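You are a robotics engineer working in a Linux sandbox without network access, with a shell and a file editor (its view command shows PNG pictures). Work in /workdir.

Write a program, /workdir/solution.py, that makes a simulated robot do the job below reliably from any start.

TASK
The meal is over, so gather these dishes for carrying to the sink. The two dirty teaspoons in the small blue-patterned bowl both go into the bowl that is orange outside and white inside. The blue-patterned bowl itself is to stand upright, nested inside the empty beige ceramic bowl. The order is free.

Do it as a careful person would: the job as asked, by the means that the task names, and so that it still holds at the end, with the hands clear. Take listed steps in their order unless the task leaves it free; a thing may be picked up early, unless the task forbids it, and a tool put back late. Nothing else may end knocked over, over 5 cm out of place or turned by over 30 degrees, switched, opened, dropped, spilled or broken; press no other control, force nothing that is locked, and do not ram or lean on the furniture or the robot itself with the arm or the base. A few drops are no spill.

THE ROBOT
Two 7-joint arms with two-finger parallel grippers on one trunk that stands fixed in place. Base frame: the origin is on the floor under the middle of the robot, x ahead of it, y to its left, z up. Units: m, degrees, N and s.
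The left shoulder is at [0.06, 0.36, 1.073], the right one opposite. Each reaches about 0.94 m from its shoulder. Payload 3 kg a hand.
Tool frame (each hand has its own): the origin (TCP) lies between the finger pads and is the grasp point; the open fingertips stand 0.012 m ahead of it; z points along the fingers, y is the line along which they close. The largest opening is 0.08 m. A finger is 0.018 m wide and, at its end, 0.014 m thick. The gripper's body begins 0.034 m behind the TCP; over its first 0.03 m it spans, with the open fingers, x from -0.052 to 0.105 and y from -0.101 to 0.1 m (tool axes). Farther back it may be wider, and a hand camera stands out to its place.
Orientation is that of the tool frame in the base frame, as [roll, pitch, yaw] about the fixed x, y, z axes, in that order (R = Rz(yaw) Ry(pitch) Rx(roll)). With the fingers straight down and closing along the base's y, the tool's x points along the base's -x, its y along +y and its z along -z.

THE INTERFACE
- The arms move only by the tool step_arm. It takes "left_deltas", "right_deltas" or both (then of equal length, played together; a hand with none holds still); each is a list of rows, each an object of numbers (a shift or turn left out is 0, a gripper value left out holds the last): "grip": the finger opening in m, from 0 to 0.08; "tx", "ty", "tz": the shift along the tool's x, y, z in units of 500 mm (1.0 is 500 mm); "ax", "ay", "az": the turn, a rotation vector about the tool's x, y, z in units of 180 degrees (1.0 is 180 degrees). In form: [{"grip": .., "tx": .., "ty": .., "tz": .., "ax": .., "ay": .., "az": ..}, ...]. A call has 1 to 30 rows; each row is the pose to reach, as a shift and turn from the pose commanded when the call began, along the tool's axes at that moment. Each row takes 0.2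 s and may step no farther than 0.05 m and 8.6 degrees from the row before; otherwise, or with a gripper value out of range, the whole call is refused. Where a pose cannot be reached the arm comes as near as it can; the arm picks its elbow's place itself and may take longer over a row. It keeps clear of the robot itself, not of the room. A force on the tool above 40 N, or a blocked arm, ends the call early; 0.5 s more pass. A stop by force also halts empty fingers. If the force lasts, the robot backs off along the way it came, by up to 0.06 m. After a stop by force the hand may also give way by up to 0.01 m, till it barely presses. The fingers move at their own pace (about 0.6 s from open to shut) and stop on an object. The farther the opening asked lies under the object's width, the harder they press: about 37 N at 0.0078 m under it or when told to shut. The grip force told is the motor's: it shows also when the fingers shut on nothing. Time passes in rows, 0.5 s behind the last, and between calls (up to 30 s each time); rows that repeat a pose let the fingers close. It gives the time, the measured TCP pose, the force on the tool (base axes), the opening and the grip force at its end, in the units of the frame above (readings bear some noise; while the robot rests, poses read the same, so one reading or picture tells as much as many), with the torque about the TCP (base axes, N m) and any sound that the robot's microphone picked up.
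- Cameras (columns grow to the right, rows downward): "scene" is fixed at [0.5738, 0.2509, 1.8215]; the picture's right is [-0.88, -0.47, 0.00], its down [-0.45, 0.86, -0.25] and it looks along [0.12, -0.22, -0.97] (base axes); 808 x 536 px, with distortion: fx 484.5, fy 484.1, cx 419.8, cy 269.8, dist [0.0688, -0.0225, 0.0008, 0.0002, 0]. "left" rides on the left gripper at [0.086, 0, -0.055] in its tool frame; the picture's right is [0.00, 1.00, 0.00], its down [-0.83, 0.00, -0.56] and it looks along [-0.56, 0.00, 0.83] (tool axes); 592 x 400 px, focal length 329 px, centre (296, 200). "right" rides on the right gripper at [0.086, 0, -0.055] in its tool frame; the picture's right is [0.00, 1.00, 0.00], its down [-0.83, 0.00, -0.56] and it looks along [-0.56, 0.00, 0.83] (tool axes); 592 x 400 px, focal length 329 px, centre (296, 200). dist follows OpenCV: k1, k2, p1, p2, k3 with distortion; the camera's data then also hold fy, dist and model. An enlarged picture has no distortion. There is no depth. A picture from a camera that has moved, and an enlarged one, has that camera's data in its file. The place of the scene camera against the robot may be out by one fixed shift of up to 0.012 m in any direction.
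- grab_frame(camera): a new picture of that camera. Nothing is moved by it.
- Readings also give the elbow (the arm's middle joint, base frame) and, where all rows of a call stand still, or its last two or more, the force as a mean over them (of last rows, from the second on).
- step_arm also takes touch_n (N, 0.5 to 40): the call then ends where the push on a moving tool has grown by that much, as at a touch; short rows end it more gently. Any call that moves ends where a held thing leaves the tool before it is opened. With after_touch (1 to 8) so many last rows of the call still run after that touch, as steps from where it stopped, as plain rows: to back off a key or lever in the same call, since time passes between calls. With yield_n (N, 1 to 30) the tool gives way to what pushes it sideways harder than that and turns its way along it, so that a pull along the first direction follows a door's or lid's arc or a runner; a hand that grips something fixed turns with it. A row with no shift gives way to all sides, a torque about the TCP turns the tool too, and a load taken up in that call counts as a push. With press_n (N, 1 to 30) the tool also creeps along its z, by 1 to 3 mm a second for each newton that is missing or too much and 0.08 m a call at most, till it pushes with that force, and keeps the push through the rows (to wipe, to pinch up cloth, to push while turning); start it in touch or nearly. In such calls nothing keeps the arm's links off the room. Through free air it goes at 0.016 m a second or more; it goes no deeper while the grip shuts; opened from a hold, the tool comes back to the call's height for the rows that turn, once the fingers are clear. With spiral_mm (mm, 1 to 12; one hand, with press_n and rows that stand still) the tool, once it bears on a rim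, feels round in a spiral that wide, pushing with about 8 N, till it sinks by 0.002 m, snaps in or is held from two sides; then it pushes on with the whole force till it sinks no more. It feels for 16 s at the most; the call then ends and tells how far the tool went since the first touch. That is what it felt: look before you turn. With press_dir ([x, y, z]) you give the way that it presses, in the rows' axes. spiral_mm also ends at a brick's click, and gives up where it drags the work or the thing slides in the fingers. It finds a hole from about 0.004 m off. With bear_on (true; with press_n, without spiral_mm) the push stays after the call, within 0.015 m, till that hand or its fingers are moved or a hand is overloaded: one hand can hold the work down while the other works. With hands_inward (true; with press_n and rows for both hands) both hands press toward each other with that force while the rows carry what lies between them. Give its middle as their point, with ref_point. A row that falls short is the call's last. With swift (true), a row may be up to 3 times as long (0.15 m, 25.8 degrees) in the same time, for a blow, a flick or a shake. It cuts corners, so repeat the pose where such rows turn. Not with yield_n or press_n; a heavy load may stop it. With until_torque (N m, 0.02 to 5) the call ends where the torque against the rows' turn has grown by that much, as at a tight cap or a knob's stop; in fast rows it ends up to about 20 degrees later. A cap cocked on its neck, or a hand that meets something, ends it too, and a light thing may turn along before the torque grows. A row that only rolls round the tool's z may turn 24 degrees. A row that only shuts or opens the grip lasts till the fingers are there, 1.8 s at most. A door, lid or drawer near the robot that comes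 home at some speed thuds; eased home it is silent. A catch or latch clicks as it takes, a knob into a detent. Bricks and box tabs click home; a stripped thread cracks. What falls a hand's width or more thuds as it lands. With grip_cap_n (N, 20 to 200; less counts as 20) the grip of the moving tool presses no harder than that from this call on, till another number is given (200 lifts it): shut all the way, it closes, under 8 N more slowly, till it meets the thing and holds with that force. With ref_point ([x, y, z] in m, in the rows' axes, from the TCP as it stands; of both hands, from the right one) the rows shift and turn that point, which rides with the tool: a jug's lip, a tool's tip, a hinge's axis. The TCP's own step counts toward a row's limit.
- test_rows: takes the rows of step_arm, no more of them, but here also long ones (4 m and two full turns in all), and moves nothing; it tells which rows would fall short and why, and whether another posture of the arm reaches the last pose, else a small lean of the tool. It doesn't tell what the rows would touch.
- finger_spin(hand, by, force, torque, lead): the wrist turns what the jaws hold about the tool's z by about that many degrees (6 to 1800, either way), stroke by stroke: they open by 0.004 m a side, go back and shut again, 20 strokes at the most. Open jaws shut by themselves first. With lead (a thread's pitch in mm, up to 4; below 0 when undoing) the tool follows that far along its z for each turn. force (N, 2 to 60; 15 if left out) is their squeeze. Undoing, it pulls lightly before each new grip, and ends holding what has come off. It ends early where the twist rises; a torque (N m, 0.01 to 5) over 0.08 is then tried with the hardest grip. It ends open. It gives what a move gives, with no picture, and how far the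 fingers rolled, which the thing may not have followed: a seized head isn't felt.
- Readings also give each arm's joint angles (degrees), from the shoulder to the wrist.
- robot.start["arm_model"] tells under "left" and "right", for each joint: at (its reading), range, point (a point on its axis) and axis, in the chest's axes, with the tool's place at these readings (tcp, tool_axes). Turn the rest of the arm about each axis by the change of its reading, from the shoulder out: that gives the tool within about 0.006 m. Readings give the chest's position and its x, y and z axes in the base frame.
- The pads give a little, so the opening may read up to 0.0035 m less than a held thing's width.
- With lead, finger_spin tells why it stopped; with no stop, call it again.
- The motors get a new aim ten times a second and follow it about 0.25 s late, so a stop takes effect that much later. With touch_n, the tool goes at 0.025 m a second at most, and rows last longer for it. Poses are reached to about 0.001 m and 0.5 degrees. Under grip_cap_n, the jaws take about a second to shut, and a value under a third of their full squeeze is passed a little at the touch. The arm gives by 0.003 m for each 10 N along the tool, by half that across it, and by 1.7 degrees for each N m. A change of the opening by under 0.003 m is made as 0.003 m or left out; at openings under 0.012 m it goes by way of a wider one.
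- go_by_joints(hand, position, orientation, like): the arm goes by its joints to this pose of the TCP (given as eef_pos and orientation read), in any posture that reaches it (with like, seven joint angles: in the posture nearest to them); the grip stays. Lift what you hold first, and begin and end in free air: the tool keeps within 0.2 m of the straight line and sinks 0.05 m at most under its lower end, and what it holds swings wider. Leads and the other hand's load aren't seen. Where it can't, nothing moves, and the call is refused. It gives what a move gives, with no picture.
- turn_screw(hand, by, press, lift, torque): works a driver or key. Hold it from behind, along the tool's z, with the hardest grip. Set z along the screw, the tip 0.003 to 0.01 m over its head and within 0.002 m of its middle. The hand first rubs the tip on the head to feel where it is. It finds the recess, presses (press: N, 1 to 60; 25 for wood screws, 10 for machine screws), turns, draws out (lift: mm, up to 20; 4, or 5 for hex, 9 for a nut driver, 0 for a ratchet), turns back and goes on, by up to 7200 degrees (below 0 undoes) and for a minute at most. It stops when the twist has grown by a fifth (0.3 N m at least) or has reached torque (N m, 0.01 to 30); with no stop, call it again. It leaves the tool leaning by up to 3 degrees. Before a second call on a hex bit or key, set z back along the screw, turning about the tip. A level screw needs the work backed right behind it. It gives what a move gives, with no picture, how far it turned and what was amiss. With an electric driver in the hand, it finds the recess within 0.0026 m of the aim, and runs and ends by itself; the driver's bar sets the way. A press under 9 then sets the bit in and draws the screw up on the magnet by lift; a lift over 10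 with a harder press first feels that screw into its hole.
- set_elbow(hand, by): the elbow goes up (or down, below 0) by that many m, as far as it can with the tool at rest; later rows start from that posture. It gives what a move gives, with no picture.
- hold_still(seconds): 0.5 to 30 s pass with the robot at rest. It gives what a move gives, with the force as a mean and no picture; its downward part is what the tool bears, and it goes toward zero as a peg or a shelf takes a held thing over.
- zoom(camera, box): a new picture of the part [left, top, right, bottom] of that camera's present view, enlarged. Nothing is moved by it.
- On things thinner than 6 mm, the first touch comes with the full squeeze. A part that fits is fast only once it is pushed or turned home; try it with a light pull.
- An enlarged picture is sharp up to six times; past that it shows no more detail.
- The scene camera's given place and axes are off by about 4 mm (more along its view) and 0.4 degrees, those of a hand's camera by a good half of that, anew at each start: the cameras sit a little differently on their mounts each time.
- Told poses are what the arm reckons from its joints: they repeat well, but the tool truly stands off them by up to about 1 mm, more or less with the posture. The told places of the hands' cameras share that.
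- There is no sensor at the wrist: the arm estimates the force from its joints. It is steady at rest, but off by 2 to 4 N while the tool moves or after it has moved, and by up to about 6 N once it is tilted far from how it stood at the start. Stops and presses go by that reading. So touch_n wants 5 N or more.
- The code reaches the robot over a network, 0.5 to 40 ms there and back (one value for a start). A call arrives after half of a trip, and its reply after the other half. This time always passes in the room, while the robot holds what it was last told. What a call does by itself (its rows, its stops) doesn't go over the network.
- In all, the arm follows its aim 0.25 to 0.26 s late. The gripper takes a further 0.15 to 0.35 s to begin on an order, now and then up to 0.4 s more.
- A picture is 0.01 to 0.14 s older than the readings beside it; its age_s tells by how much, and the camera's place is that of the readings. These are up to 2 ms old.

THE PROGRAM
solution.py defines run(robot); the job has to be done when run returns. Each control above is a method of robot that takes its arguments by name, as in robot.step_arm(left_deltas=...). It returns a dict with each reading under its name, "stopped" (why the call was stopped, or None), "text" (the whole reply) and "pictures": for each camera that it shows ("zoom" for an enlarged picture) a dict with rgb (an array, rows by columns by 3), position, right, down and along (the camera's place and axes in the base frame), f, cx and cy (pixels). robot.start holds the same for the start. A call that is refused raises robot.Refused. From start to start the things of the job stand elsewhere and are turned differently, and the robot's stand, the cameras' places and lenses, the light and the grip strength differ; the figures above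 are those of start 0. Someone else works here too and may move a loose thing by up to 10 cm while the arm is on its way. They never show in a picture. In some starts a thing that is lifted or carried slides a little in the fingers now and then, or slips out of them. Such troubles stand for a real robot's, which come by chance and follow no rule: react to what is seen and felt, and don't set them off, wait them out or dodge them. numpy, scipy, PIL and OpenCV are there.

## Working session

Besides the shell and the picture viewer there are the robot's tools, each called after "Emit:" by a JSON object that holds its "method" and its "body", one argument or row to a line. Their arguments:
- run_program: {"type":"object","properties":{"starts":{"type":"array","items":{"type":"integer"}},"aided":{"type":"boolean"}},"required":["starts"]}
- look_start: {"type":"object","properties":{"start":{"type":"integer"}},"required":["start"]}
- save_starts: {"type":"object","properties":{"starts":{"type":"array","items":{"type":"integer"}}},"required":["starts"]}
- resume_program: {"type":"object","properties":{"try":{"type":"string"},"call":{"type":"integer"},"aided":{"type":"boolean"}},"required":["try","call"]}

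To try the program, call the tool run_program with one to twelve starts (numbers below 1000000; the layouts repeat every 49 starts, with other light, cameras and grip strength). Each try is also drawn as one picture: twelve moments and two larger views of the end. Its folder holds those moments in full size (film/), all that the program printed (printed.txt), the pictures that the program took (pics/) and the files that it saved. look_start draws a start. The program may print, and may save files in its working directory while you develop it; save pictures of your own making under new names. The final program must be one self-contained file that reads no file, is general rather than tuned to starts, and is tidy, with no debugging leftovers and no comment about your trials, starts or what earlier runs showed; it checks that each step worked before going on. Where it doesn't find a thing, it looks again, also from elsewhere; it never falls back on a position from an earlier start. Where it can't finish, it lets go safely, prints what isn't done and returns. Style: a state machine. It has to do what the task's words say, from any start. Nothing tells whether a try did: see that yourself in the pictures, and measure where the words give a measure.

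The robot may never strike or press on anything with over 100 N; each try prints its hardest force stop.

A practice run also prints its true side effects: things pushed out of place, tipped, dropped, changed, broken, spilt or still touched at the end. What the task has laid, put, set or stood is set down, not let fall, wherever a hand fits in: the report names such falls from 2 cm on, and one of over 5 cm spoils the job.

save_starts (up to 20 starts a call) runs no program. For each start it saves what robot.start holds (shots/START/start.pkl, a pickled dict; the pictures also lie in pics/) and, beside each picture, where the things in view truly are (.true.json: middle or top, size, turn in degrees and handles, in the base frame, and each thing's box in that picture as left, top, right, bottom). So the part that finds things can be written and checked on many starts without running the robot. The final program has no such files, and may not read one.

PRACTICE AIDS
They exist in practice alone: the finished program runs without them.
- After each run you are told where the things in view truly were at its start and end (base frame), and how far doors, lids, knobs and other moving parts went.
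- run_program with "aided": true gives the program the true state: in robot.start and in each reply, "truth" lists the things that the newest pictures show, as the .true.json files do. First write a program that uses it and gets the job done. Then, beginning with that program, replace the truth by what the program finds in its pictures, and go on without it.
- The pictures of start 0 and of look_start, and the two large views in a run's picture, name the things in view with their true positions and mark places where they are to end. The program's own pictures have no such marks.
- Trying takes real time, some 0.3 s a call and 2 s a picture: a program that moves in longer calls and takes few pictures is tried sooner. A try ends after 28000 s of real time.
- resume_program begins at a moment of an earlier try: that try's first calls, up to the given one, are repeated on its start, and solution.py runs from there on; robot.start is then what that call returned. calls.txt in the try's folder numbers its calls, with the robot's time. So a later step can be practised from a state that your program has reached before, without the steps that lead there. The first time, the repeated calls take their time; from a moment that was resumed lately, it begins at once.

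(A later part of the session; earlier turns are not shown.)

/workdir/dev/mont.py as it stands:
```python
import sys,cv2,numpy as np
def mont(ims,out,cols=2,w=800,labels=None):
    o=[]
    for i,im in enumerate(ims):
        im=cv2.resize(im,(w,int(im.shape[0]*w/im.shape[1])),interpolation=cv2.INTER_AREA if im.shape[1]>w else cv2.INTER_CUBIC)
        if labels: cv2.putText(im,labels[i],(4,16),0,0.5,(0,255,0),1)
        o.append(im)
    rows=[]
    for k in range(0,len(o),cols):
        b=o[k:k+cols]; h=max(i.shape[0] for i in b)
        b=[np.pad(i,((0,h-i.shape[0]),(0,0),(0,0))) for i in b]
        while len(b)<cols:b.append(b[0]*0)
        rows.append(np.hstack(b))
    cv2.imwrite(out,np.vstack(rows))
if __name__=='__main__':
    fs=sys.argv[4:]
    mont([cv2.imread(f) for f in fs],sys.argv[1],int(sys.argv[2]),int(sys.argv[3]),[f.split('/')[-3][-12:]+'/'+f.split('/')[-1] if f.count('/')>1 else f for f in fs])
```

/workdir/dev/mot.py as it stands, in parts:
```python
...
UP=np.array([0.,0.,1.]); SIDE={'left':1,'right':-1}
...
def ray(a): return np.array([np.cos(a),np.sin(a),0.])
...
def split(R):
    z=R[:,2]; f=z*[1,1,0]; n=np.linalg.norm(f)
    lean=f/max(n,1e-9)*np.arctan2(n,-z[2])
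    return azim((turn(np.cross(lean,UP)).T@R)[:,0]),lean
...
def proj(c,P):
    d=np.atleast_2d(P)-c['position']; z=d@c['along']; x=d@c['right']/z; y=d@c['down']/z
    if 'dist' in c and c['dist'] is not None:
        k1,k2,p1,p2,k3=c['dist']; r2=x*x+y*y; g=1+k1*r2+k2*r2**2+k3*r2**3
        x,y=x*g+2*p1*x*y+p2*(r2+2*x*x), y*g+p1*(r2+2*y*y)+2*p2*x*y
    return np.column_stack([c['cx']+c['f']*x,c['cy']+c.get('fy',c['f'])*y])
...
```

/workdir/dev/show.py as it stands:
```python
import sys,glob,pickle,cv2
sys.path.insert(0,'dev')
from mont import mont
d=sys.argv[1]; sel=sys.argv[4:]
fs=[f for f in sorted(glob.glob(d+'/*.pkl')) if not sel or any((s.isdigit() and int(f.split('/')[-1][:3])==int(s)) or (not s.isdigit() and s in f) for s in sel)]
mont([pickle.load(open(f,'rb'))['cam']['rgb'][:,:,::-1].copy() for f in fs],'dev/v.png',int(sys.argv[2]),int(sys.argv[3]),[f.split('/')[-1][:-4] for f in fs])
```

Emit:
{"method": "run_program", "body": {
  "starts": [5,8,11,14,15,16,17,18,19,20,21,22],
  "aided": true
}}

```text
start 5: the program ran to its end; ended at 123 s after 86 calls; force stops 0; side effects: none; picture: runs/007_start5/film.png
truly, at the start (base frame, m): dirty teaspoon middle [0.816, -0.092, 0.79], turned -64.0 degrees; orange bowl middle [0.662, -0.42, 0.788], turned 174.0 degrees; dirty teaspoon middle [0.785, -0.091, 0.79], turned -104.0 degrees; blue pattern bowl middle [0.8, -0.06, 0.776], turned -90.0 degrees; cream bowl middle [0.678, 0.241, 0.776], turned -12.0 degrees
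truly, at the end (base frame, m): dirty teaspoon middle [0.636, -0.414, 0.792], turned -147.0 degrees; orange bowl middle [0.662, -0.42, 0.788], turned 174.0 degrees; dirty teaspoon middle [0.654, -0.443, 0.792], turned -151.0 degrees; blue pattern bowl middle [0.684, 0.238, 0.783], turned -93.0 degrees; cream bowl middle [0.678, 0.241, 0.776], turned -12.0 degrees

start 8: the program crashed; ended at 90 s after 59 calls; force stops 0; side effects: none; picture: runs/007_start8/film.png
truly, at the start (base frame, m): dirty teaspoon middle [0.866, -0.092, 0.79], turned -64.0 degrees; orange bowl middle [0.768, -0.358, 0.788], turned -40.0 degrees; dirty teaspoon middle [0.835, -0.091, 0.79], turned -104.0 degrees; blue pattern bowl middle [0.85, -0.06, 0.776], turned -90.0 degrees; cream bowl middle [0.799, 0.326, 0.776], turned 59.0 degrees
truly, at the end (base frame, m): dirty teaspoon middle [0.744, -0.351, 0.791], turned -142.0 degrees; orange bowl middle [0.765, -0.357, 0.788], turned -42.0 degrees; dirty teaspoon middle [0.764, -0.386, 0.793], turned -140.0 degrees; blue pattern bowl middle [0.85, -0.059, 0.776], turned -89.0 degrees; cream bowl middle [0.799, 0.326, 0.776], turned 59.0 degrees; dish rag middle [1.019, 0.264, 0.753], its own corners [[0.92, 0.37, 0.754], [1.002, 0.122, 0.754], [1.112, 0.159, 0.755], [1.034, 0.404, 0.753]], 99% lying open
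Traceback (most recent call last):
  File "solution.py", line 146, in run
    b.move(h,[view(h,P,0.27,25)],grip=0.08); b.look(h,'blue',P,0.2)
    ~~~~~~^^^^^^^^^^^^^^^^^^^^^^^^^^^^^^^^^
  File "solution.py", line 53, in move
    s.r=s.robot.step_arm(**{h+'_deltas':out},**kw); rows=rows[22:]
        ~~~~~~~~~~~~~~~~^^^^^^^^^^^^^^^^^^^^^^^^^^
Refused: row 1 steps farther than a row can; nothing moved

start 11: the program ran to its end; ended at 135 s after 100 calls; force stops 0; side effects: none; picture: runs/007_start11/film.png
truly, at the start (base frame, m): dirty teaspoon middle [0.866, -0.142, 0.79], turned -64.0 degrees; orange bowl middle [0.711, -0.415, 0.788], turned 84.0 degrees; dirty teaspoon middle [0.835, -0.141, 0.79], turned -104.0 degrees; blue pattern bowl middle [0.85, -0.11, 0.776], turned -90.0 degrees; cream bowl middle [0.718, 0.06, 0.776], turned 87.0 degrees
truly, at the end (base frame, m): dirty teaspoon middle [0.686, -0.407, 0.792], turned -147.0 degrees; orange bowl middle [0.71, -0.415, 0.788], turned 84.0 degrees; dirty teaspoon middle [0.7, -0.44, 0.793], turned -151.0 degrees; blue pattern bowl middle [0.724, 0.058, 0.783], turned -93.0 degrees; cream bowl middle [0.718, 0.06, 0.776], turned 87.0 degrees

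start 14: the program ran to its end; ended at 151 s after 109 calls; force stops 0; side effects: none; picture: runs/007_start14/film.png
truly, at the start (base frame, m): dirty teaspoon middle [0.816, -0.042, 0.79], turned -64.0 degrees; orange bowl middle [0.617, -0.152, 0.788], turned 178.0 degrees; dirty teaspoon middle [0.785, -0.041, 0.79], turned -104.0 degrees; blue pattern bowl middle [0.8, -0.01, 0.776], turned -90.0 degrees; cream bowl middle [0.729, 0.248, 0.776], turned 38.0 degrees
truly, at the end (base frame, m): dirty teaspoon middle [0.592, -0.147, 0.792], turned -148.0 degrees; orange bowl middle [0.616, -0.155, 0.788], turned -180.0 degrees; dirty teaspoon middle [0.609, -0.176, 0.792], turned -149.0 degrees; blue pattern bowl middle [0.736, 0.245, 0.783], turned -89.0 degrees; cream bowl middle [0.729, 0.248, 0.776], turned 39.0 degrees

start 15: the program ran to its end; ended at 121 s after 88 calls; force stops 0; side effects: none; picture: runs/007_start15/film.png
truly, at the start (base frame, m): dirty teaspoon middle [0.766, -0.092, 0.79], turned -64.0 degrees; orange bowl middle [0.592, -0.3, 0.788], turned 77.0 degrees; dirty teaspoon middle [0.735, -0.091, 0.79], turned -104.0 degrees; blue pattern bowl middle [0.75, -0.06, 0.776], turned -90.0 degrees; cream bowl middle [0.571, 0.253, 0.776], turned -86.0 degrees; rice crumb middle [0.8, -0.248, 0.753], turned 50.0 degrees; dish rag middle [0.919, 0.264, 0.753], its own corners [[0.82, 0.37, 0.754], [0.902, 0.122, 0.754], [1.012, 0.159, 0.755], [0.934, 0.404, 0.753]], 99% lying open; rice crumb middle [0.812, -0.226, 0.753], turned -90.0 degrees
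truly, at the end (base frame, m): dirty teaspoon middle [0.567, -0.297, 0.792], turned -151.0 degrees; orange bowl middle [0.59, -0.302, 0.788], turned 78.0 degrees; dirty teaspoon middle [0.585, -0.325, 0.792], turned -151.0 degrees; blue pattern bowl middle [0.578, 0.251, 0.783], turned -94.0 degrees; cream bowl middle [0.571, 0.253, 0.776], turned -86.0 degrees

start 16: the program crashed; ended at 86 s after 61 calls; force stops 0; side effects: none; picture: runs/007_start16/film.png
truly, at the start (base frame, m): dirty teaspoon middle [0.766, -0.142, 0.79], turned -64.0 degrees; orange bowl middle [0.59, -0.302, 0.788], turned -85.0 degrees; dirty teaspoon middle [0.735, -0.141, 0.79], turned -104.0 degrees; blue pattern bowl middle [0.75, -0.11, 0.776], turned -90.0 degrees; cream bowl middle [0.713, 0.318, 0.776], turned 77.0 degrees; dish rag middle [0.919, 0.214, 0.753], its own corners [[0.82, 0.32, 0.754], [0.902, 0.072, 0.754], [1.012, 0.109, 0.755], [0.934, 0.354, 0.753]], 99% lying open
truly, at the end (base frame, m): dirty teaspoon middle [0.567, -0.297, 0.792], turned -149.0 degrees; orange bowl middle [0.59, -0.302, 0.788], turned -85.0 degrees; dirty teaspoon middle [0.584, -0.324, 0.792], turned -149.0 degrees; blue pattern bowl middle [0.75, -0.11, 0.776], turned -90.0 degrees; cream bowl middle [0.713, 0.318, 0.776], turned 77.0 degrees; dish rag middle [0.919, 0.214, 0.753], its own corners [[0.82, 0.32, 0.754], [0.902, 0.072, 0.754], [1.012, 0.109, 0.755], [0.934, 0.354, 0.753]], 99% lying open
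Traceback (most recent call last):
  File "solution.py", line 146, in run
    b.move(h,[view(h,P,0.27,25)],grip=0.08); b.look(h,'blue',P,0.2)
    ~~~~~~^^^^^^^^^^^^^^^^^^^^^^^^^^^^^^^^^
  File "solution.py", line 53, in move
    s.r=s.robot.step_arm(**{h+'_deltas':out},**kw); rows=rows[22:]
        ~~~~~~~~~~~~~~~~^^^^^^^^^^^^^^^^^^^^^^^^^^
Refused: row 1 steps farther than a row can; nothing moved

start 17: the program ran to its end; ended at 122 s after 88 calls; force stops 0; side effects: none; picture: runs/007_start17/film.png
truly, at the start (base frame, m): dirty teaspoon middle [0.866, -0.092, 0.79], turned -64.0 degrees; orange bowl middle [0.688, -0.207, 0.788], turned -97.0 degrees; dirty teaspoon middle [0.835, -0.091, 0.79], turned -104.0 degrees; blue pattern bowl middle [0.85, -0.06, 0.776], turned -90.0 degrees; cream bowl middle [0.74, 0.277, 0.776], turned -137.0 degrees; rice crumb middle [0.9, -0.248, 0.753], turned 50.0 degrees; rice crumb middle [0.912, -0.226, 0.753], turned -90.0 degrees; rice crumb middle [0.907, -0.182, 0.753], turned 120.0 degrees
truly, at the end (base frame, m): dirty teaspoon middle [0.657, -0.2, 0.798], turned -143.0 degrees; orange bowl middle [0.686, -0.207, 0.788], turned -99.0 degrees; dirty teaspoon middle [0.683, -0.232, 0.792], turned -143.0 degrees; blue pattern bowl middle [0.746, 0.275, 0.783], turned -93.0 degrees; cream bowl middle [0.74, 0.277, 0.776], turned -137.0 degrees

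start 18: the program ran to its end; ended at 123 s after 88 calls; force stops 0; side effects: none; picture: runs/007_start18/film.png
truly, at the start (base frame, m): dirty teaspoon middle [0.816, -0.092, 0.79], turned -64.0 degrees; orange bowl middle [0.658, -0.286, 0.788], turned 126.0 degrees; dirty teaspoon middle [0.785, -0.091, 0.79], turned -104.0 degrees; blue pattern bowl middle [0.8, -0.06, 0.776], turned -90.0 degrees; cream bowl middle [0.63, 0.078, 0.776], turned -75.0 degrees
truly, at the end (base frame, m): dirty teaspoon middle [0.635, -0.281, 0.792], turned -148.0 degrees; orange bowl middle [0.658, -0.287, 0.788], turned 127.0 degrees; dirty teaspoon middle [0.651, -0.31, 0.792], turned -151.0 degrees; blue pattern bowl middle [0.637, 0.076, 0.783], turned -91.0 degrees; cream bowl middle [0.63, 0.078, 0.776], turned -75.0 degrees

start 19: the program ran to its end; ended at 125 s after 86 calls; force stops 0; side effects: none; picture: runs/007_start19/film.png
truly, at the start (base frame, m): dirty teaspoon middle [0.766, -0.042, 0.79], turned -64.0 degrees; orange bowl middle [0.585, -0.403, 0.788], turned 53.0 degrees; dirty teaspoon middle [0.735, -0.041, 0.79], turned -104.0 degrees; blue pattern bowl middle [0.75, -0.01, 0.776], turned -90.0 degrees; cream bowl middle [0.612, 0.237, 0.776], turned 87.0 degrees; rice crumb middle [0.8, -0.198, 0.753], turned 50.0 degrees; rice crumb middle [0.812, -0.176, 0.753], turned -90.0 degrees; rice crumb middle [0.807, -0.132, 0.753], turned 120.0 degrees; rice crumb middle [0.84, -0.152, 0.753], turned -20.0 degrees; rice crumb middle [0.872, -0.164, 0.753], turned -170.0 degrees
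truly, at the end (base frame, m): dirty teaspoon middle [0.56, -0.398, 0.792], turned -150.0 degrees; orange bowl middle [0.583, -0.404, 0.788], turned 54.0 degrees; dirty teaspoon middle [0.577, -0.427, 0.792], turned -150.0 degrees; blue pattern bowl middle [0.618, 0.234, 0.783], turned -92.0 degrees; cream bowl middle [0.612, 0.237, 0.776], turned 87.0 degrees

start 20: the program ran to its end; ended at 140 s after 101 calls; force stops 0; side effects: none; picture: runs/007_start20/film.png
truly, at the start (base frame, m): dirty teaspoon middle [0.866, -0.142, 0.79], turned -64.0 degrees; orange bowl middle [0.785, -0.43, 0.788], turned -102.0 degrees; dirty teaspoon middle [0.835, -0.141, 0.79], turned -104.0 degrees; blue pattern bowl middle [0.85, -0.11, 0.776], turned -90.0 degrees; cream bowl middle [0.7, 0.224, 0.776], turned 151.0 degrees
truly, at the end (base frame, m): dirty teaspoon middle [0.76, -0.422, 0.792], turned -145.0 degrees; orange bowl middle [0.784, -0.43, 0.788], turned -102.0 degrees; dirty teaspoon middle [0.778, -0.453, 0.792], turned -151.0 degrees; blue pattern bowl middle [0.705, 0.223, 0.783], turned -90.0 degrees; cream bowl middle [0.699, 0.224, 0.776], turned 152.0 degrees

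start 21: the program ran to its end; ended at 123 s after 86 calls; force stops 0; side effects: none; picture: runs/007_start21/film.png
truly, at the start (base frame, m): dirty teaspoon middle [0.766, -0.092, 0.79], turned -64.0 degrees; orange bowl middle [0.579, -0.396, 0.788], turned 87.0 degrees; dirty teaspoon middle [0.735, -0.091, 0.79], turned -104.0 degrees; blue pattern bowl middle [0.75, -0.06, 0.776], turned -90.0 degrees; cream bowl middle [0.605, 0.238, 0.776], turned -155.0 degrees; dish rag middle [0.919, 0.264, 0.753], its own corners [[0.82, 0.37, 0.754], [0.902, 0.122, 0.754], [1.012, 0.159, 0.755], [0.934, 0.404, 0.753]], 99% lying open
truly, at the end (base frame, m): dirty teaspoon middle [0.554, -0.39, 0.792], turned -151.0 degrees; orange bowl middle [0.576, -0.395, 0.788], turned 85.0 degrees; dirty teaspoon middle [0.571, -0.419, 0.792], turned -151.0 degrees; blue pattern bowl middle [0.612, 0.235, 0.783], turned -93.0 degrees; cream bowl middle [0.605, 0.238, 0.776], turned -155.0 degrees

start 22: the program ran to its end; ended at 136 s after 100 calls; force stops 0; side effects: none; picture: runs/007_start22/film.png
truly, at the start (base frame, m): dirty teaspoon middle [0.766, -0.092, 0.79], turned -64.0 degrees; orange bowl middle [0.594, -0.451, 0.788], turned -99.0 degrees; dirty teaspoon middle [0.735, -0.091, 0.79], turned -104.0 degrees; blue pattern bowl middle [0.75, -0.06, 0.776], turned -90.0 degrees; cream bowl middle [0.621, 0.302, 0.776], turned 75.0 degrees
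truly, at the end (base frame, m): dirty teaspoon middle [0.571, -0.446, 0.792], turned -150.0 degrees; orange bowl middle [0.594, -0.451, 0.788], turned -99.0 degrees; dirty teaspoon middle [0.584, -0.475, 0.793], turned -151.0 degrees; blue pattern bowl middle [0.628, 0.299, 0.783], turned -95.0 degrees; cream bowl middle [0.621, 0.302, 0.776], turned 75.0 degrees
```

```bash
cd /workdir; for s in 5 8 11 14 15 16 17 18 19 20 21 22; do echo "== $s"; python3 - $s <<'E'
import sys,re
o=[]
for l in open(f'runs/007_start{sys.argv[1]}/log.txt'):
    if 'BHANG' in l: o.append('B'+re.sub(r'\s+',' ',l.split('BHANG')[1].strip()))
    elif 'HANG' in l: o.append(l.split(']')[1].strip().replace(' deg ','/'))
    elif l.startswith('tilt'): o.append('\n tilt'+l.split()[1])
    elif 'STOP' in l and 'asked' not in l: o.append('STOP:'+l[8:75])
    elif l.startswith('grip') and float(l.split()[2])>5: o.append('w'+l.split()[1]+'/'+l.split()[2])
    elif 'changed\n'==l or 'heard' in l: o.append(l.strip()[-30:])
    elif 'err' in l and float(l.split('err')[1].split()[0])>0.008: o.append('ERR '+l[:120])
print(' '.join(o))
E
done; grep -h MOVED runs/007_start{11,14,20,22}/log.txt | awk '{print $2,$3,$4,$5,$6,$8}' | tr '\n' ';'
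```

```text
== 5

 tilt0 w0.011/31.8 27.8/0.0459 29.4/0.0437 29.3/0.0431 29.5/0.0435 29.2/0.0429 
 tilt8 w0.0112/31.1 33.0/0.0463 33.1/0.0461 33.2/0.0457 33.9/0.0457 33.2/0.0459 
 tilt13 w0.0031/30.9 B[-0.0028 0.0481 0.0314] B[-0.0025 0.0473 0.0322] B[-0.0028 0.0477 0.0322] B[-0.0031 0.0472 0.0323]
== 8

 tilt8 w0.011/32.8 27.9/0.0451 27.9/0.0453 28.4/0.0447 28.6/0.0444 28.1/0.0446 
 tilt22 w0.002/33.1 21.2/0.0448 21.1/0.0446 21.1/0.0449 21.6/0.0450 21.6/0.0451
== 11

 tilt0 w0.0115/25.5 29.9/0.0459 33.3/0.0436 34.6/0.0440 34.0/0.0433 36.5/0.0425 
 tilt16 w0.0112/25.1 30.8/0.0463 STOP:stopped in row 7 (right hand): the held thing left the tool; the co ERR right [ 0.8828 -0.1766  0.9036] err 0.0201 0.4 [4.1, 62.7, 15.4, 50.5, -11.4, 52.9, -100.6] F [2.5, -1.0, 1.8] w 0.0 t 5 70.0/0.1176 
 tilt16 w0.0109/24.8 32.0/0.0459 32.7/0.0464 33.0/0.0460 33.2/0.0467 32.6/0.0469 ERR left [ 0.8228 -0.085   0.9611] err 0.0253 6.5 [32.2, 72.8, -7.6, 25.6, 8.3, 57.6, -175.7] F [-0.1, -1.0, -1.1] w 0.08 t  
 tilt28 w0.0042/24.6 B[-0.003 0.0481 0.0321] B[-0.0023 0.0475 0.0322] B[-0.0023 0.0488 0.0319] B[-0.0023 0.0482 0.0325]
== 14

 tilt0 w0.0115/23.4 29.3/0.0464 29.1/0.0465 29.2/0.0462 29.1/0.0470 29.1/0.0460 
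 tilt8 w0.011/22.8 33.1/0.0454 32.7/0.0454 33.1/0.0450 32.9/0.0459 33.7/0.0455 
 tilt13 w0.0/16.8 B[0.0069 0.1082 0.0421] B[0.0071 0.0864 0.1153] B[-0.2379 0.1842 0.1452] B[-0.477 0.333 0.212] 
 tilt13 w0.0029/22.9 B[0.0018 0.0476 0.0306] B[0.0011 0.0468 0.0316] B[0.0019 0.047 0.0311] B[0.0013 0.0475 0.0317]
== 15

 tilt0 w0.0114/28.1 29.1/0.0454 29.3/0.0455 29.2/0.0456 29.1/0.0450 29.6/0.0453 
 tilt0 w0.0114/28.2 32.7/0.0458 31.7/0.0456 31.9/0.0461 32.2/0.0465 31.9/0.0456 
 tilt13 w0.0039/28.4 B[-0.001 0.0476 0.0306] B[-0.001 0.0472 0.0324] B[-0.0016 0.0477 0.0323] B[-0.0014 0.0472 0.0327]
== 16

 tilt0 w0.0113/23.5 29.3/0.0448 28.9/0.0452 28.9/0.0445 28.9/0.0444 28.7/0.0448 
 tilt0 w0.0115/24.1 33.1/0.0460 33.2/0.0461 33.9/0.0452 34.5/0.0452 33.4/0.0457
== 17

 tilt8 w0.011/31.8 29.2/0.0454 29.4/0.0452 29.0/0.0459 28.8/0.0454 28.5/0.0456 
 tilt22 w0.002/31.9 23.3/0.0446 23.5/0.0437 23.6/0.0444 23.6/0.0447 23.3/0.0441 ERR left [ 0.808  -0.0207  0.9648] err 0.0464 13.8 [-7.3, 70.9, 67.8, 61.8, -71.9, 59.0, -142.5] F [-0.2, 1.2, 0.0] w 0.08 t 
 tilt16 w0.0029/31.9 B[-0.0016 0.0469 0.0318] B[-0.0015 0.0463 0.0323] B[-0.0023 0.0473 0.0322] B[-0.0019 0.0468 0.0324]
== 18

 tilt0 w0.0112/31.2 28.3/0.0458 27.6/0.0448 27.5/0.0446 27.2/0.0459 28.0/0.0450 
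 tilt8 w0.0109/31.0 31.5/0.0454 30.8/0.0447 31.8/0.0437 31.0/0.0439 31.4/0.0438 
 tilt13 w0.0046/31.0 B[-0.0009 0.0479 0.0301] B[-0.0013 0.0477 0.0305] B[-0.0007 0.0475 0.031 ] B[-0.0009 0.0478 0.0307]
== 19

 tilt0 w0.0113/26.2 29.7/0.0450 29.3/0.0454 29.8/0.0455 29.9/0.0451 30.0/0.0456 
 tilt0 w0.0113/25.9 33.6/0.0458 32.6/0.0458 33.8/0.0456 33.5/0.0453 34.3/0.0462 
 tilt13 w0.003/26.3 B[-0.0024 0.0472 0.0308] B[-0.002 0.0476 0.0314] B[-0.0027 0.0471 0.0311] B[-0.0022 0.0471 0.0314]
== 20
ERR right [ 0.7824 -0.1515  0.9827] err 0.0642 21.5 [-33.8, 54.7, 66.1, 91.3, -65.4, 49.5, -126.6] F [1.5, 0.4, 0.6] w 0.080 
 tilt0 w0.011/39.6 29.5/0.0448 28.9/0.0449 32.3/0.0409 31.7/0.0415 31.9/0.0413 ERR right [ 0.8296 -0.1415  0.9701] err 0.0267 2.0 [-26.6, 61.9, 64.3, 79.0, -69.5, 50.7, -148.3] F [2.8, -0.4, 0.7] w 0.079 
 tilt16 w0.0106/38.8 31.3/0.0454 31.0/0.0462 30.6/0.0461 30.8/0.0457 31.4/0.0455 ERR left [ 0.8221 -0.0832  0.9613] err 0.0272 7.1 [12.9, 83.8, 80.0, 29.1, -83.1, 66.7, -161.1] F [1.2, -1.3, -0.6] w 0.0802 
 tilt25 w0.0034/38.5 B[-0.0033 0.0481 0.032 ] STOP:stopped in row 6 (left hand): the held thing left the tool; the com B[-0.0072 -0.0234 0.0855] 
 tilt13 
 tilt13 w0.0046/39.4 B[-0.001 0.0477 0.031 ] B[-0.0008 0.0477 0.0316] B[-0.0008 0.0482 0.0316] B[-0.0014 0.0479 0.0323]
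== 21

 tilt0 w0.011/42.0 27.8/0.0448 26.9/0.0448 27.9/0.0455 28.0/0.0452 27.2/0.0455 
 tilt0 w0.0113/42.1 32.7/0.0477 32.7/0.0474 33.0/0.0473 32.6/0.0469 32.0/0.0470 
 tilt13 w0.0035/42.2 B[-0.0016 0.0481 0.0306] B[-0.0019 0.0472 0.031 ] B[-0.0024 0.0468 0.0311] B[-0.0021 0.0475 0.0317]
== 22

 tilt0 w0.0112/44.0 29.6/0.0451 28.9/0.0448 30.3/0.0427 32.0/0.0398 31.9/0.0405 
 tilt0 w0.0112/44.4 32.0/0.0465 STOP:stopped in row 5 (right hand): the held thing left the tool; the co ERR right [ 0.7833 -0.126   0.8808] err 0.0429 0.1 [162.4, -73.4, -112.3, 64.9, -64.9, 77.9, -74.7] F [-0.1, -0.6, 1.7] w 0. 67.3/0.0996 
 tilt0 w0.0112/44.1 32.9/0.0465 32.4/0.0462 39.1/0.0393 38.1/0.0389 38.9/0.0386 
 tilt13 w0.0036/44.6 B[-0.0024 0.0482 0.0311] B[-0.0024 0.0479 0.0322] B[-0.002 0.047 0.032] B[-0.0021 0.0473 0.0313]
blue [0.851, -0.113, 0.786] 11 110.6;blue [0.85, -0.113, 0.857] 11 112.4;blue [0.722, 0.057, 0.846] 1 115.2;blue [0.723, 0.059, 0.798] 2 116.8;blue [0.724, 0.059, 0.784] 1 118.8;blue [0.859, -0.012, 0.776] 0 98.1;blue [0.857, -0.009, 0.842] 1 127.2;blue [0.734, 0.248, 0.845] 0 130.8;blue [0.735, 0.245, 0.799] 0 132.5;blue [0.735, 0.245, 0.783] 0 134.5;blue [0.849, -0.113, 0.783] 8 95.6;blue [0.811, -0.094, 0.777] 1 97.3;blue [0.818, -0.027, 0.776] 0 105.6;blue [0.819, -0.014, 0.776] 0 108.9;blue [0.816, -0.015, 0.842] 2 117.2;blue [0.704, 0.222, 0.846] 0 120.5;blue [0.706, 0.222, 0.797] 1 122.1;blue [0.706, 0.222, 0.784] 0 123.9;blue [0.746, -0.062, 0.841] 2 113.5;blue [0.624, 0.298, 0.846] 1 117.8;blue [0.627, 0.299, 0.8] 2 119.4;blue [0.627, 0.3, 0.784] 1 121.3;
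```

```bash
cd /workdir; tail -4 runs/007_start8/log.txt | cut -c1-200; tail -2 runs/007_start16/log.txt | cut -c1-200; grep -A2 "left the tool" runs/007_start{11,22}/log.txt | grep look | cut -c1-200; ls runs/007_start22/*.pkl | sed 's/.*\///; s/.pkl//' | tr '\n' ' '; python3 dev/show.py runs/007_start22 4 480 9 11 12 13 18 19 20 21 26 28 29 30 32 33 34 35 36 37 38 39 40 41 42 43
```

```text
left [0.3596 0.4487 1.0794] err 0.0015 0.2 [-5.6, -45.0, -9.8, 156.7, -7.4, 68.1, -9.6] F [0.2, -0.5, -1.9] w 0.08 t 73.8 []
right [ 0.3609 -0.4498  1.079 ] err 0.0014 0.5 [-44.4, -48.5, 24.7, 156.1, 19.2, 70.4, -34.0] F [-0.1, 2.2, -0.7] w 0.08 t 80.2 []
   look 25 scene all [([0.744, -0.351, 0.791], -142.0, 148), ([0.764, -0.386, 0.793], -140.0, 32)]
right [0.6438 0.0381 1.1427] err 0.0031 0.5 [-8.0, 33.1, 56.5, 79.3, -24.6, 72.2, -15.2] F [-0.2, 1.2, -0.6] w 0.08 t 84.1 []
   look 25 scene all [([0.567, -0.297, 0.792], -149.0, 31), ([0.584, -0.324, 0.792], -149.0, 31)]
right [0.5597 0.0309 1.1382] err 0.0024 0.4 [28.2, 8.1, 9.5, 100.8, 2.8, 62.5, -25.8] F [1.2, -1.1, -0.2] w 0.0797 t 80.3 []
runs/007_start11/log.txt-   look 18 right lift [([0.865, -0.14, 0.789], -60.0, 27), ([0.7, -0.44, 0.793], -151.0, 33)]
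runs/007_start22/log.txt-   look 18 right lift [([0.763, -0.093, 0.789], -68.0, 27), ([0.584, -0.475, 0.793], -151.0, 33)]
001_scene_all 002_scene_blue 003_right_topA 004_right_topB 005_right_pre 006_right_shut 007_right_lift 008_right_over 009_left_held 010_right_half 011_left_half 012_left_down 013_right_orange 014_right_topA 015_right_topB 016_right_pre 017_right_shut 018_right_lift 019_right_orange 020_right_topA 021_right_topB 022_right_pre 023_right_shut 024_right_lift 025_right_over 026_left_held 027_right_half 028_left_half 029_left_down 030_right_orange 031_scene_all 032_left_blue 033_left_pre 034_left_at 035_left_lift 036_left_over 037_right_held 038_right_half 039_left_down 040_left_open 041_right_up 042_left_cream 043_scene_all 044_scene_cream 045_scene_orange 
```

View /workdir/dev/v.png

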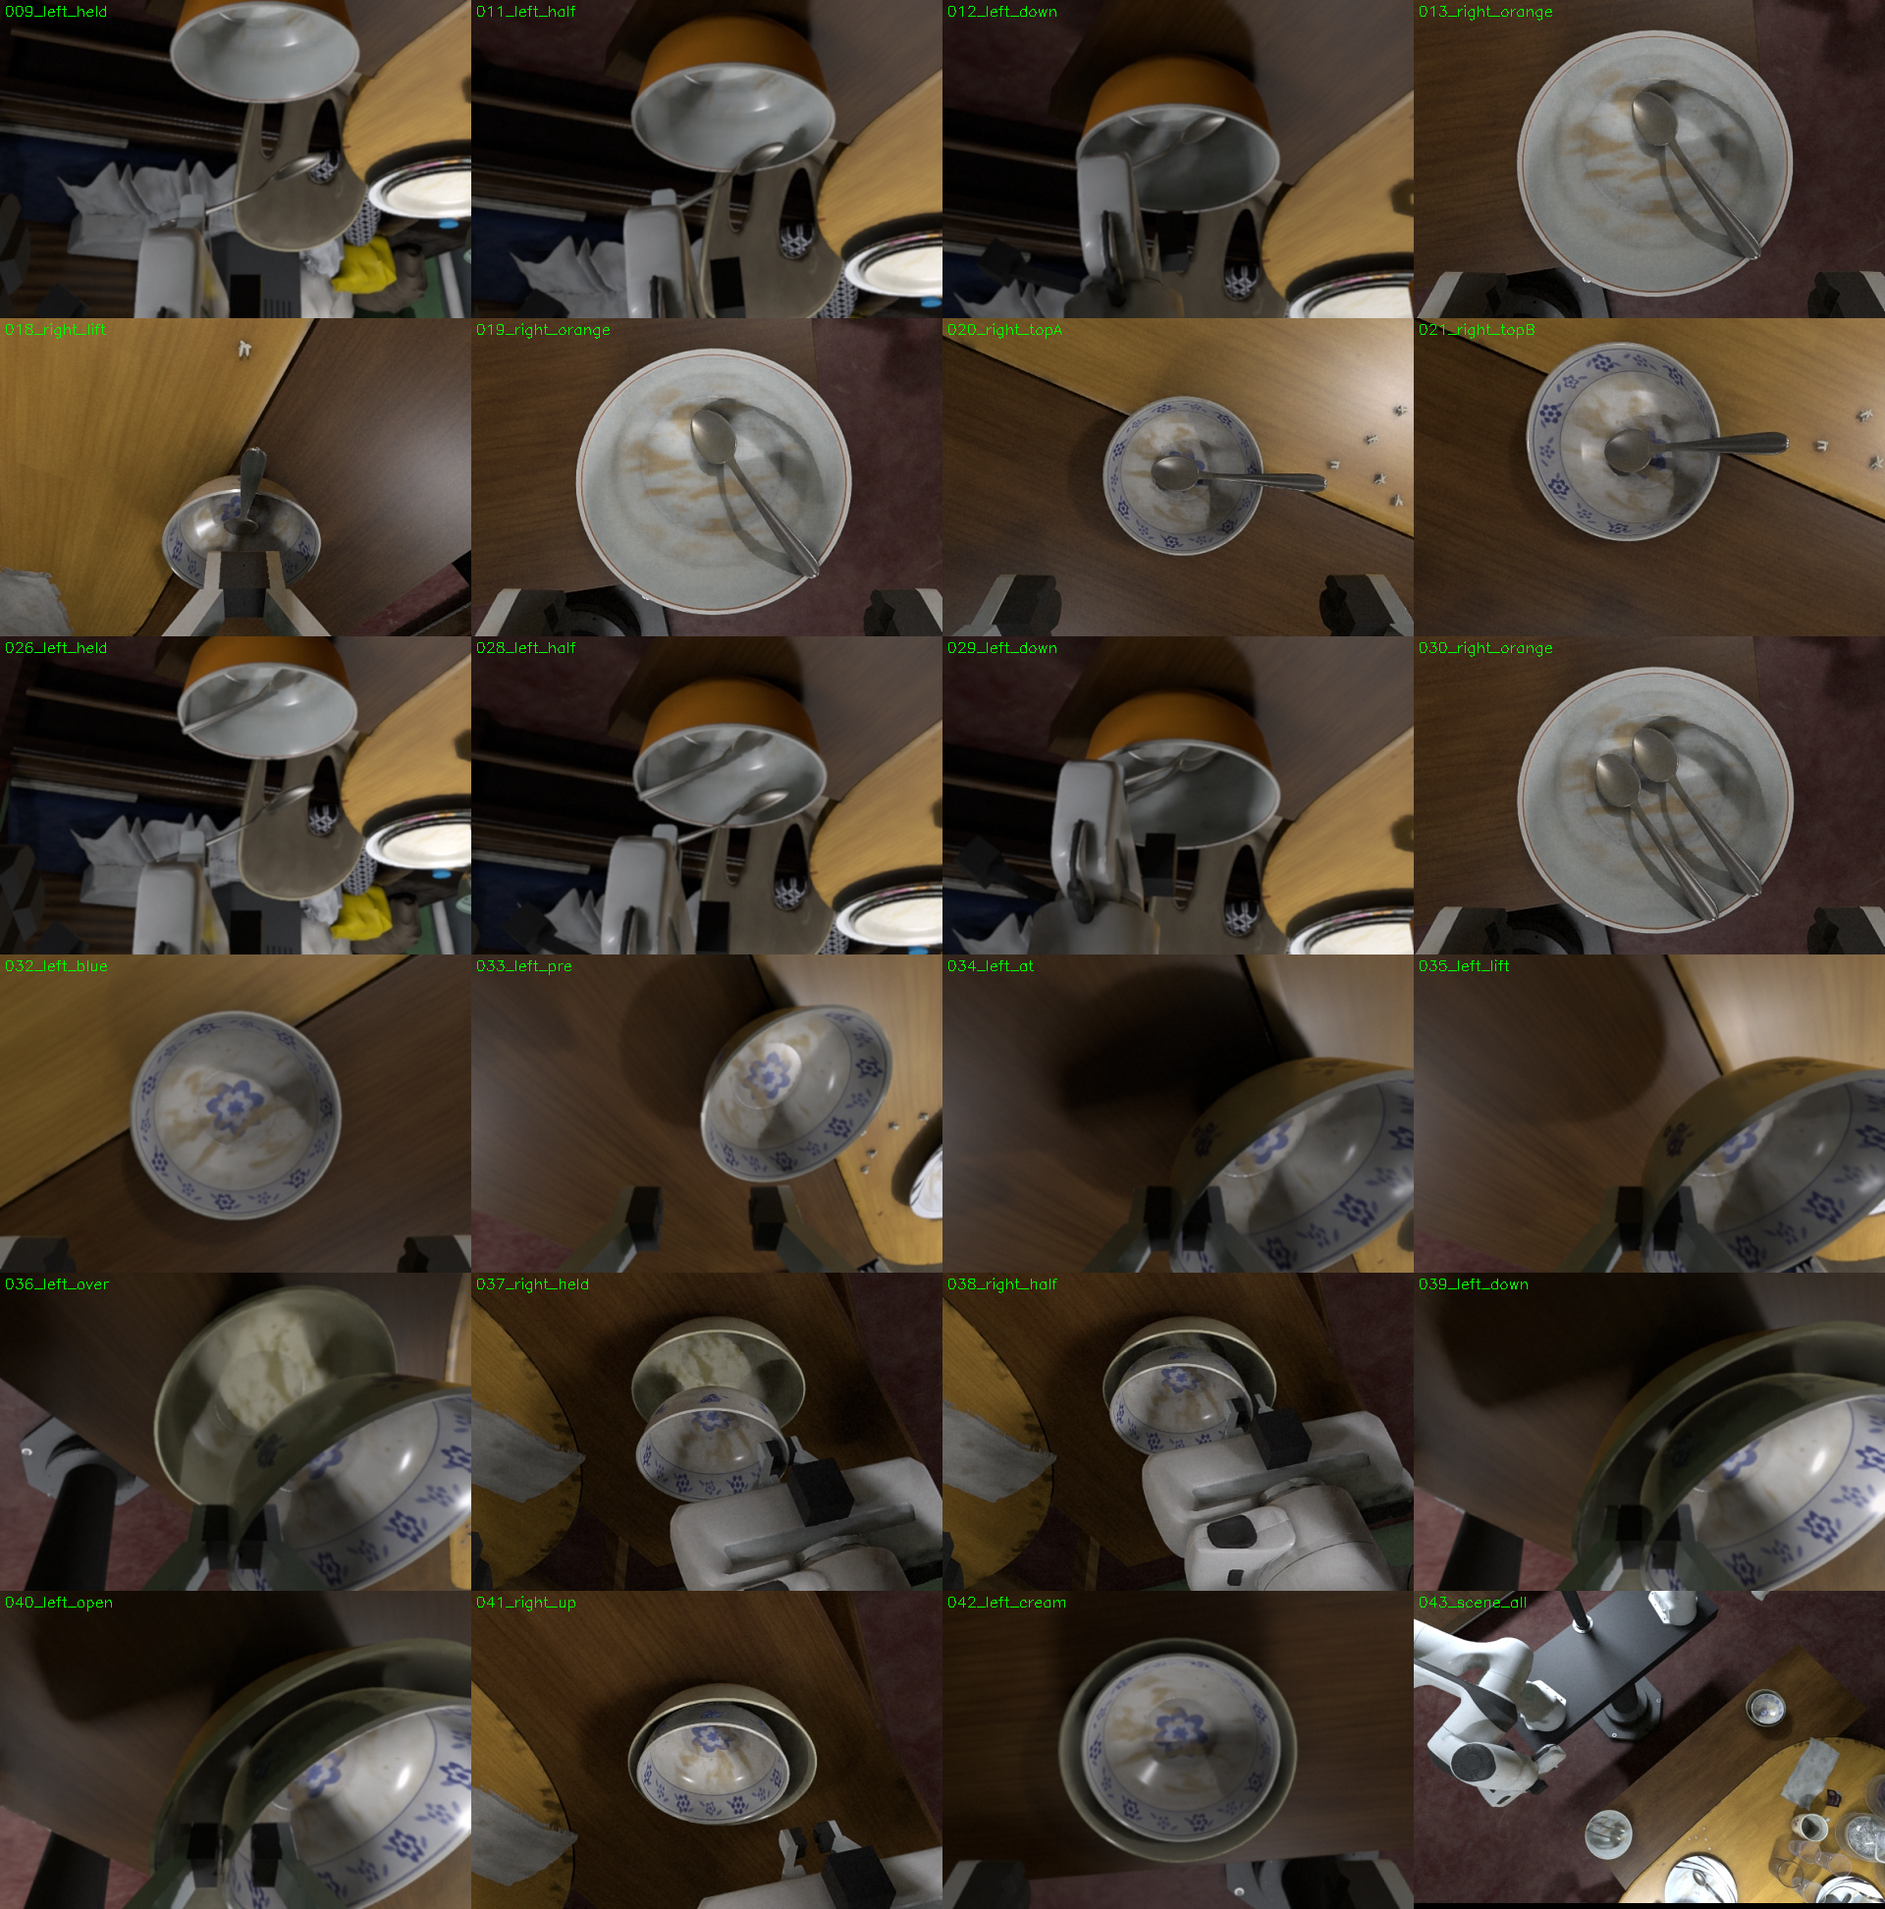

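```bash
cd /workdir; cat > dev/spm.py <<'E'
import sys; sys.path.insert(0,'dev')
from mot import *
from mont import mont
o=[]
def rect(f,idx,side=False):
    d=pickle.load(open(f,'rb')); c=d['cam']
    sp=[t for t in d['truth'] if t['name']=='dirty teaspoon']
    t=sorted(sp,key=idx)[0]; print(f,t)
    y,e=np.radians(t['yaw']),np.radians(t['tilt'] if t['tilt']<60 else 36)
    ax=ray(y)*np.cos(e)+UP*np.sin(e); lat=np.cross(UP,ray(y)); n=np.cross(ax,lat)
    if side: lat=n
    s=9000
    a,b=np.meshgrid(np.arange(-0.085,0.085,1/s),np.arange(0.022,-0.022,-1/s))
    u=proj(c,np.array(t['centre'])+a.reshape(-1,1)*ax+b.reshape(-1,1)*lat).astype(np.float32).reshape(*a.shape,2)
    im=cv2.remap(c['rgb'][:,:,::-1],u[...,0]-.5,u[...,1]-.5,cv2.INTER_CUBIC)
    im=(255*(im/255.)**0.6).astype(np.uint8)
    for x in np.arange(-0.08,0.081,0.01):
        for z in np.arange(-0.02,0.021,0.005):
            cv2.circle(im,(int((x+0.085)*s),int((0.022-z)*s)),2,(0,255,0) if abs(x)>1e-6 and abs(z)>1e-6 else (0,0,255),-1)
    o.append(im)
rect('runs/007_start21/013_right_orange.pkl',lambda t:t['centre'][1])
rect('runs/007_start21/015_right_topB.pkl',lambda t:-t['centre'][1])
rect('runs/005_start2/019_scene_over.pkl',lambda t:-t['centre'][2])
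rect('runs/007_start18/009_left_held.pkl',lambda t:-t['centre'][2],True)
mont(o,'dev/v.png',1,1530)
E
python3 dev/spm.py
```

```text
runs/007_start21/013_right_orange.pkl {'name': 'dirty teaspoon', 'centre': [0.572, -0.418, 0.792], 'size': [0.142, 0.031, 0.013], 'yaw': -151.0, 'tilt': 32, 'foot_top_z': [0.748, 0.836], 'handles': [[0.552, -0.428, 0.81]]}
runs/007_start21/015_right_topB.pkl {'name': 'dirty teaspoon', 'centre': [0.766, -0.092, 0.789], 'size': [0.142, 0.031, 0.013], 'yaw': -64.0, 'tilt': 27, 'foot_top_z': [0.751, 0.828], 'handles': [[0.777, -0.113, 0.806]]}
runs/005_start2/019_scene_over.pkl {'name': 'dirty teaspoon', 'centre': [0.751, -0.323, 0.878], 'size': [0.142, 0.031, 0.013], 'yaw': -84.0, 'tilt': 92, 'foot_top_z': [0.823, 0.932], 'handles': [[0.757, -0.346, 0.894]]}
runs/007_start18/009_left_held.pkl {'name': 'dirty teaspoon', 'centre': [0.653, -0.308, 0.939], 'size': [0.142, 0.031, 0.013], 'yaw': -151.0, 'tilt': 24, 'foot_top_z': [0.904, 0.973], 'handles': [[0.632, -0.32, 0.953]]}
```

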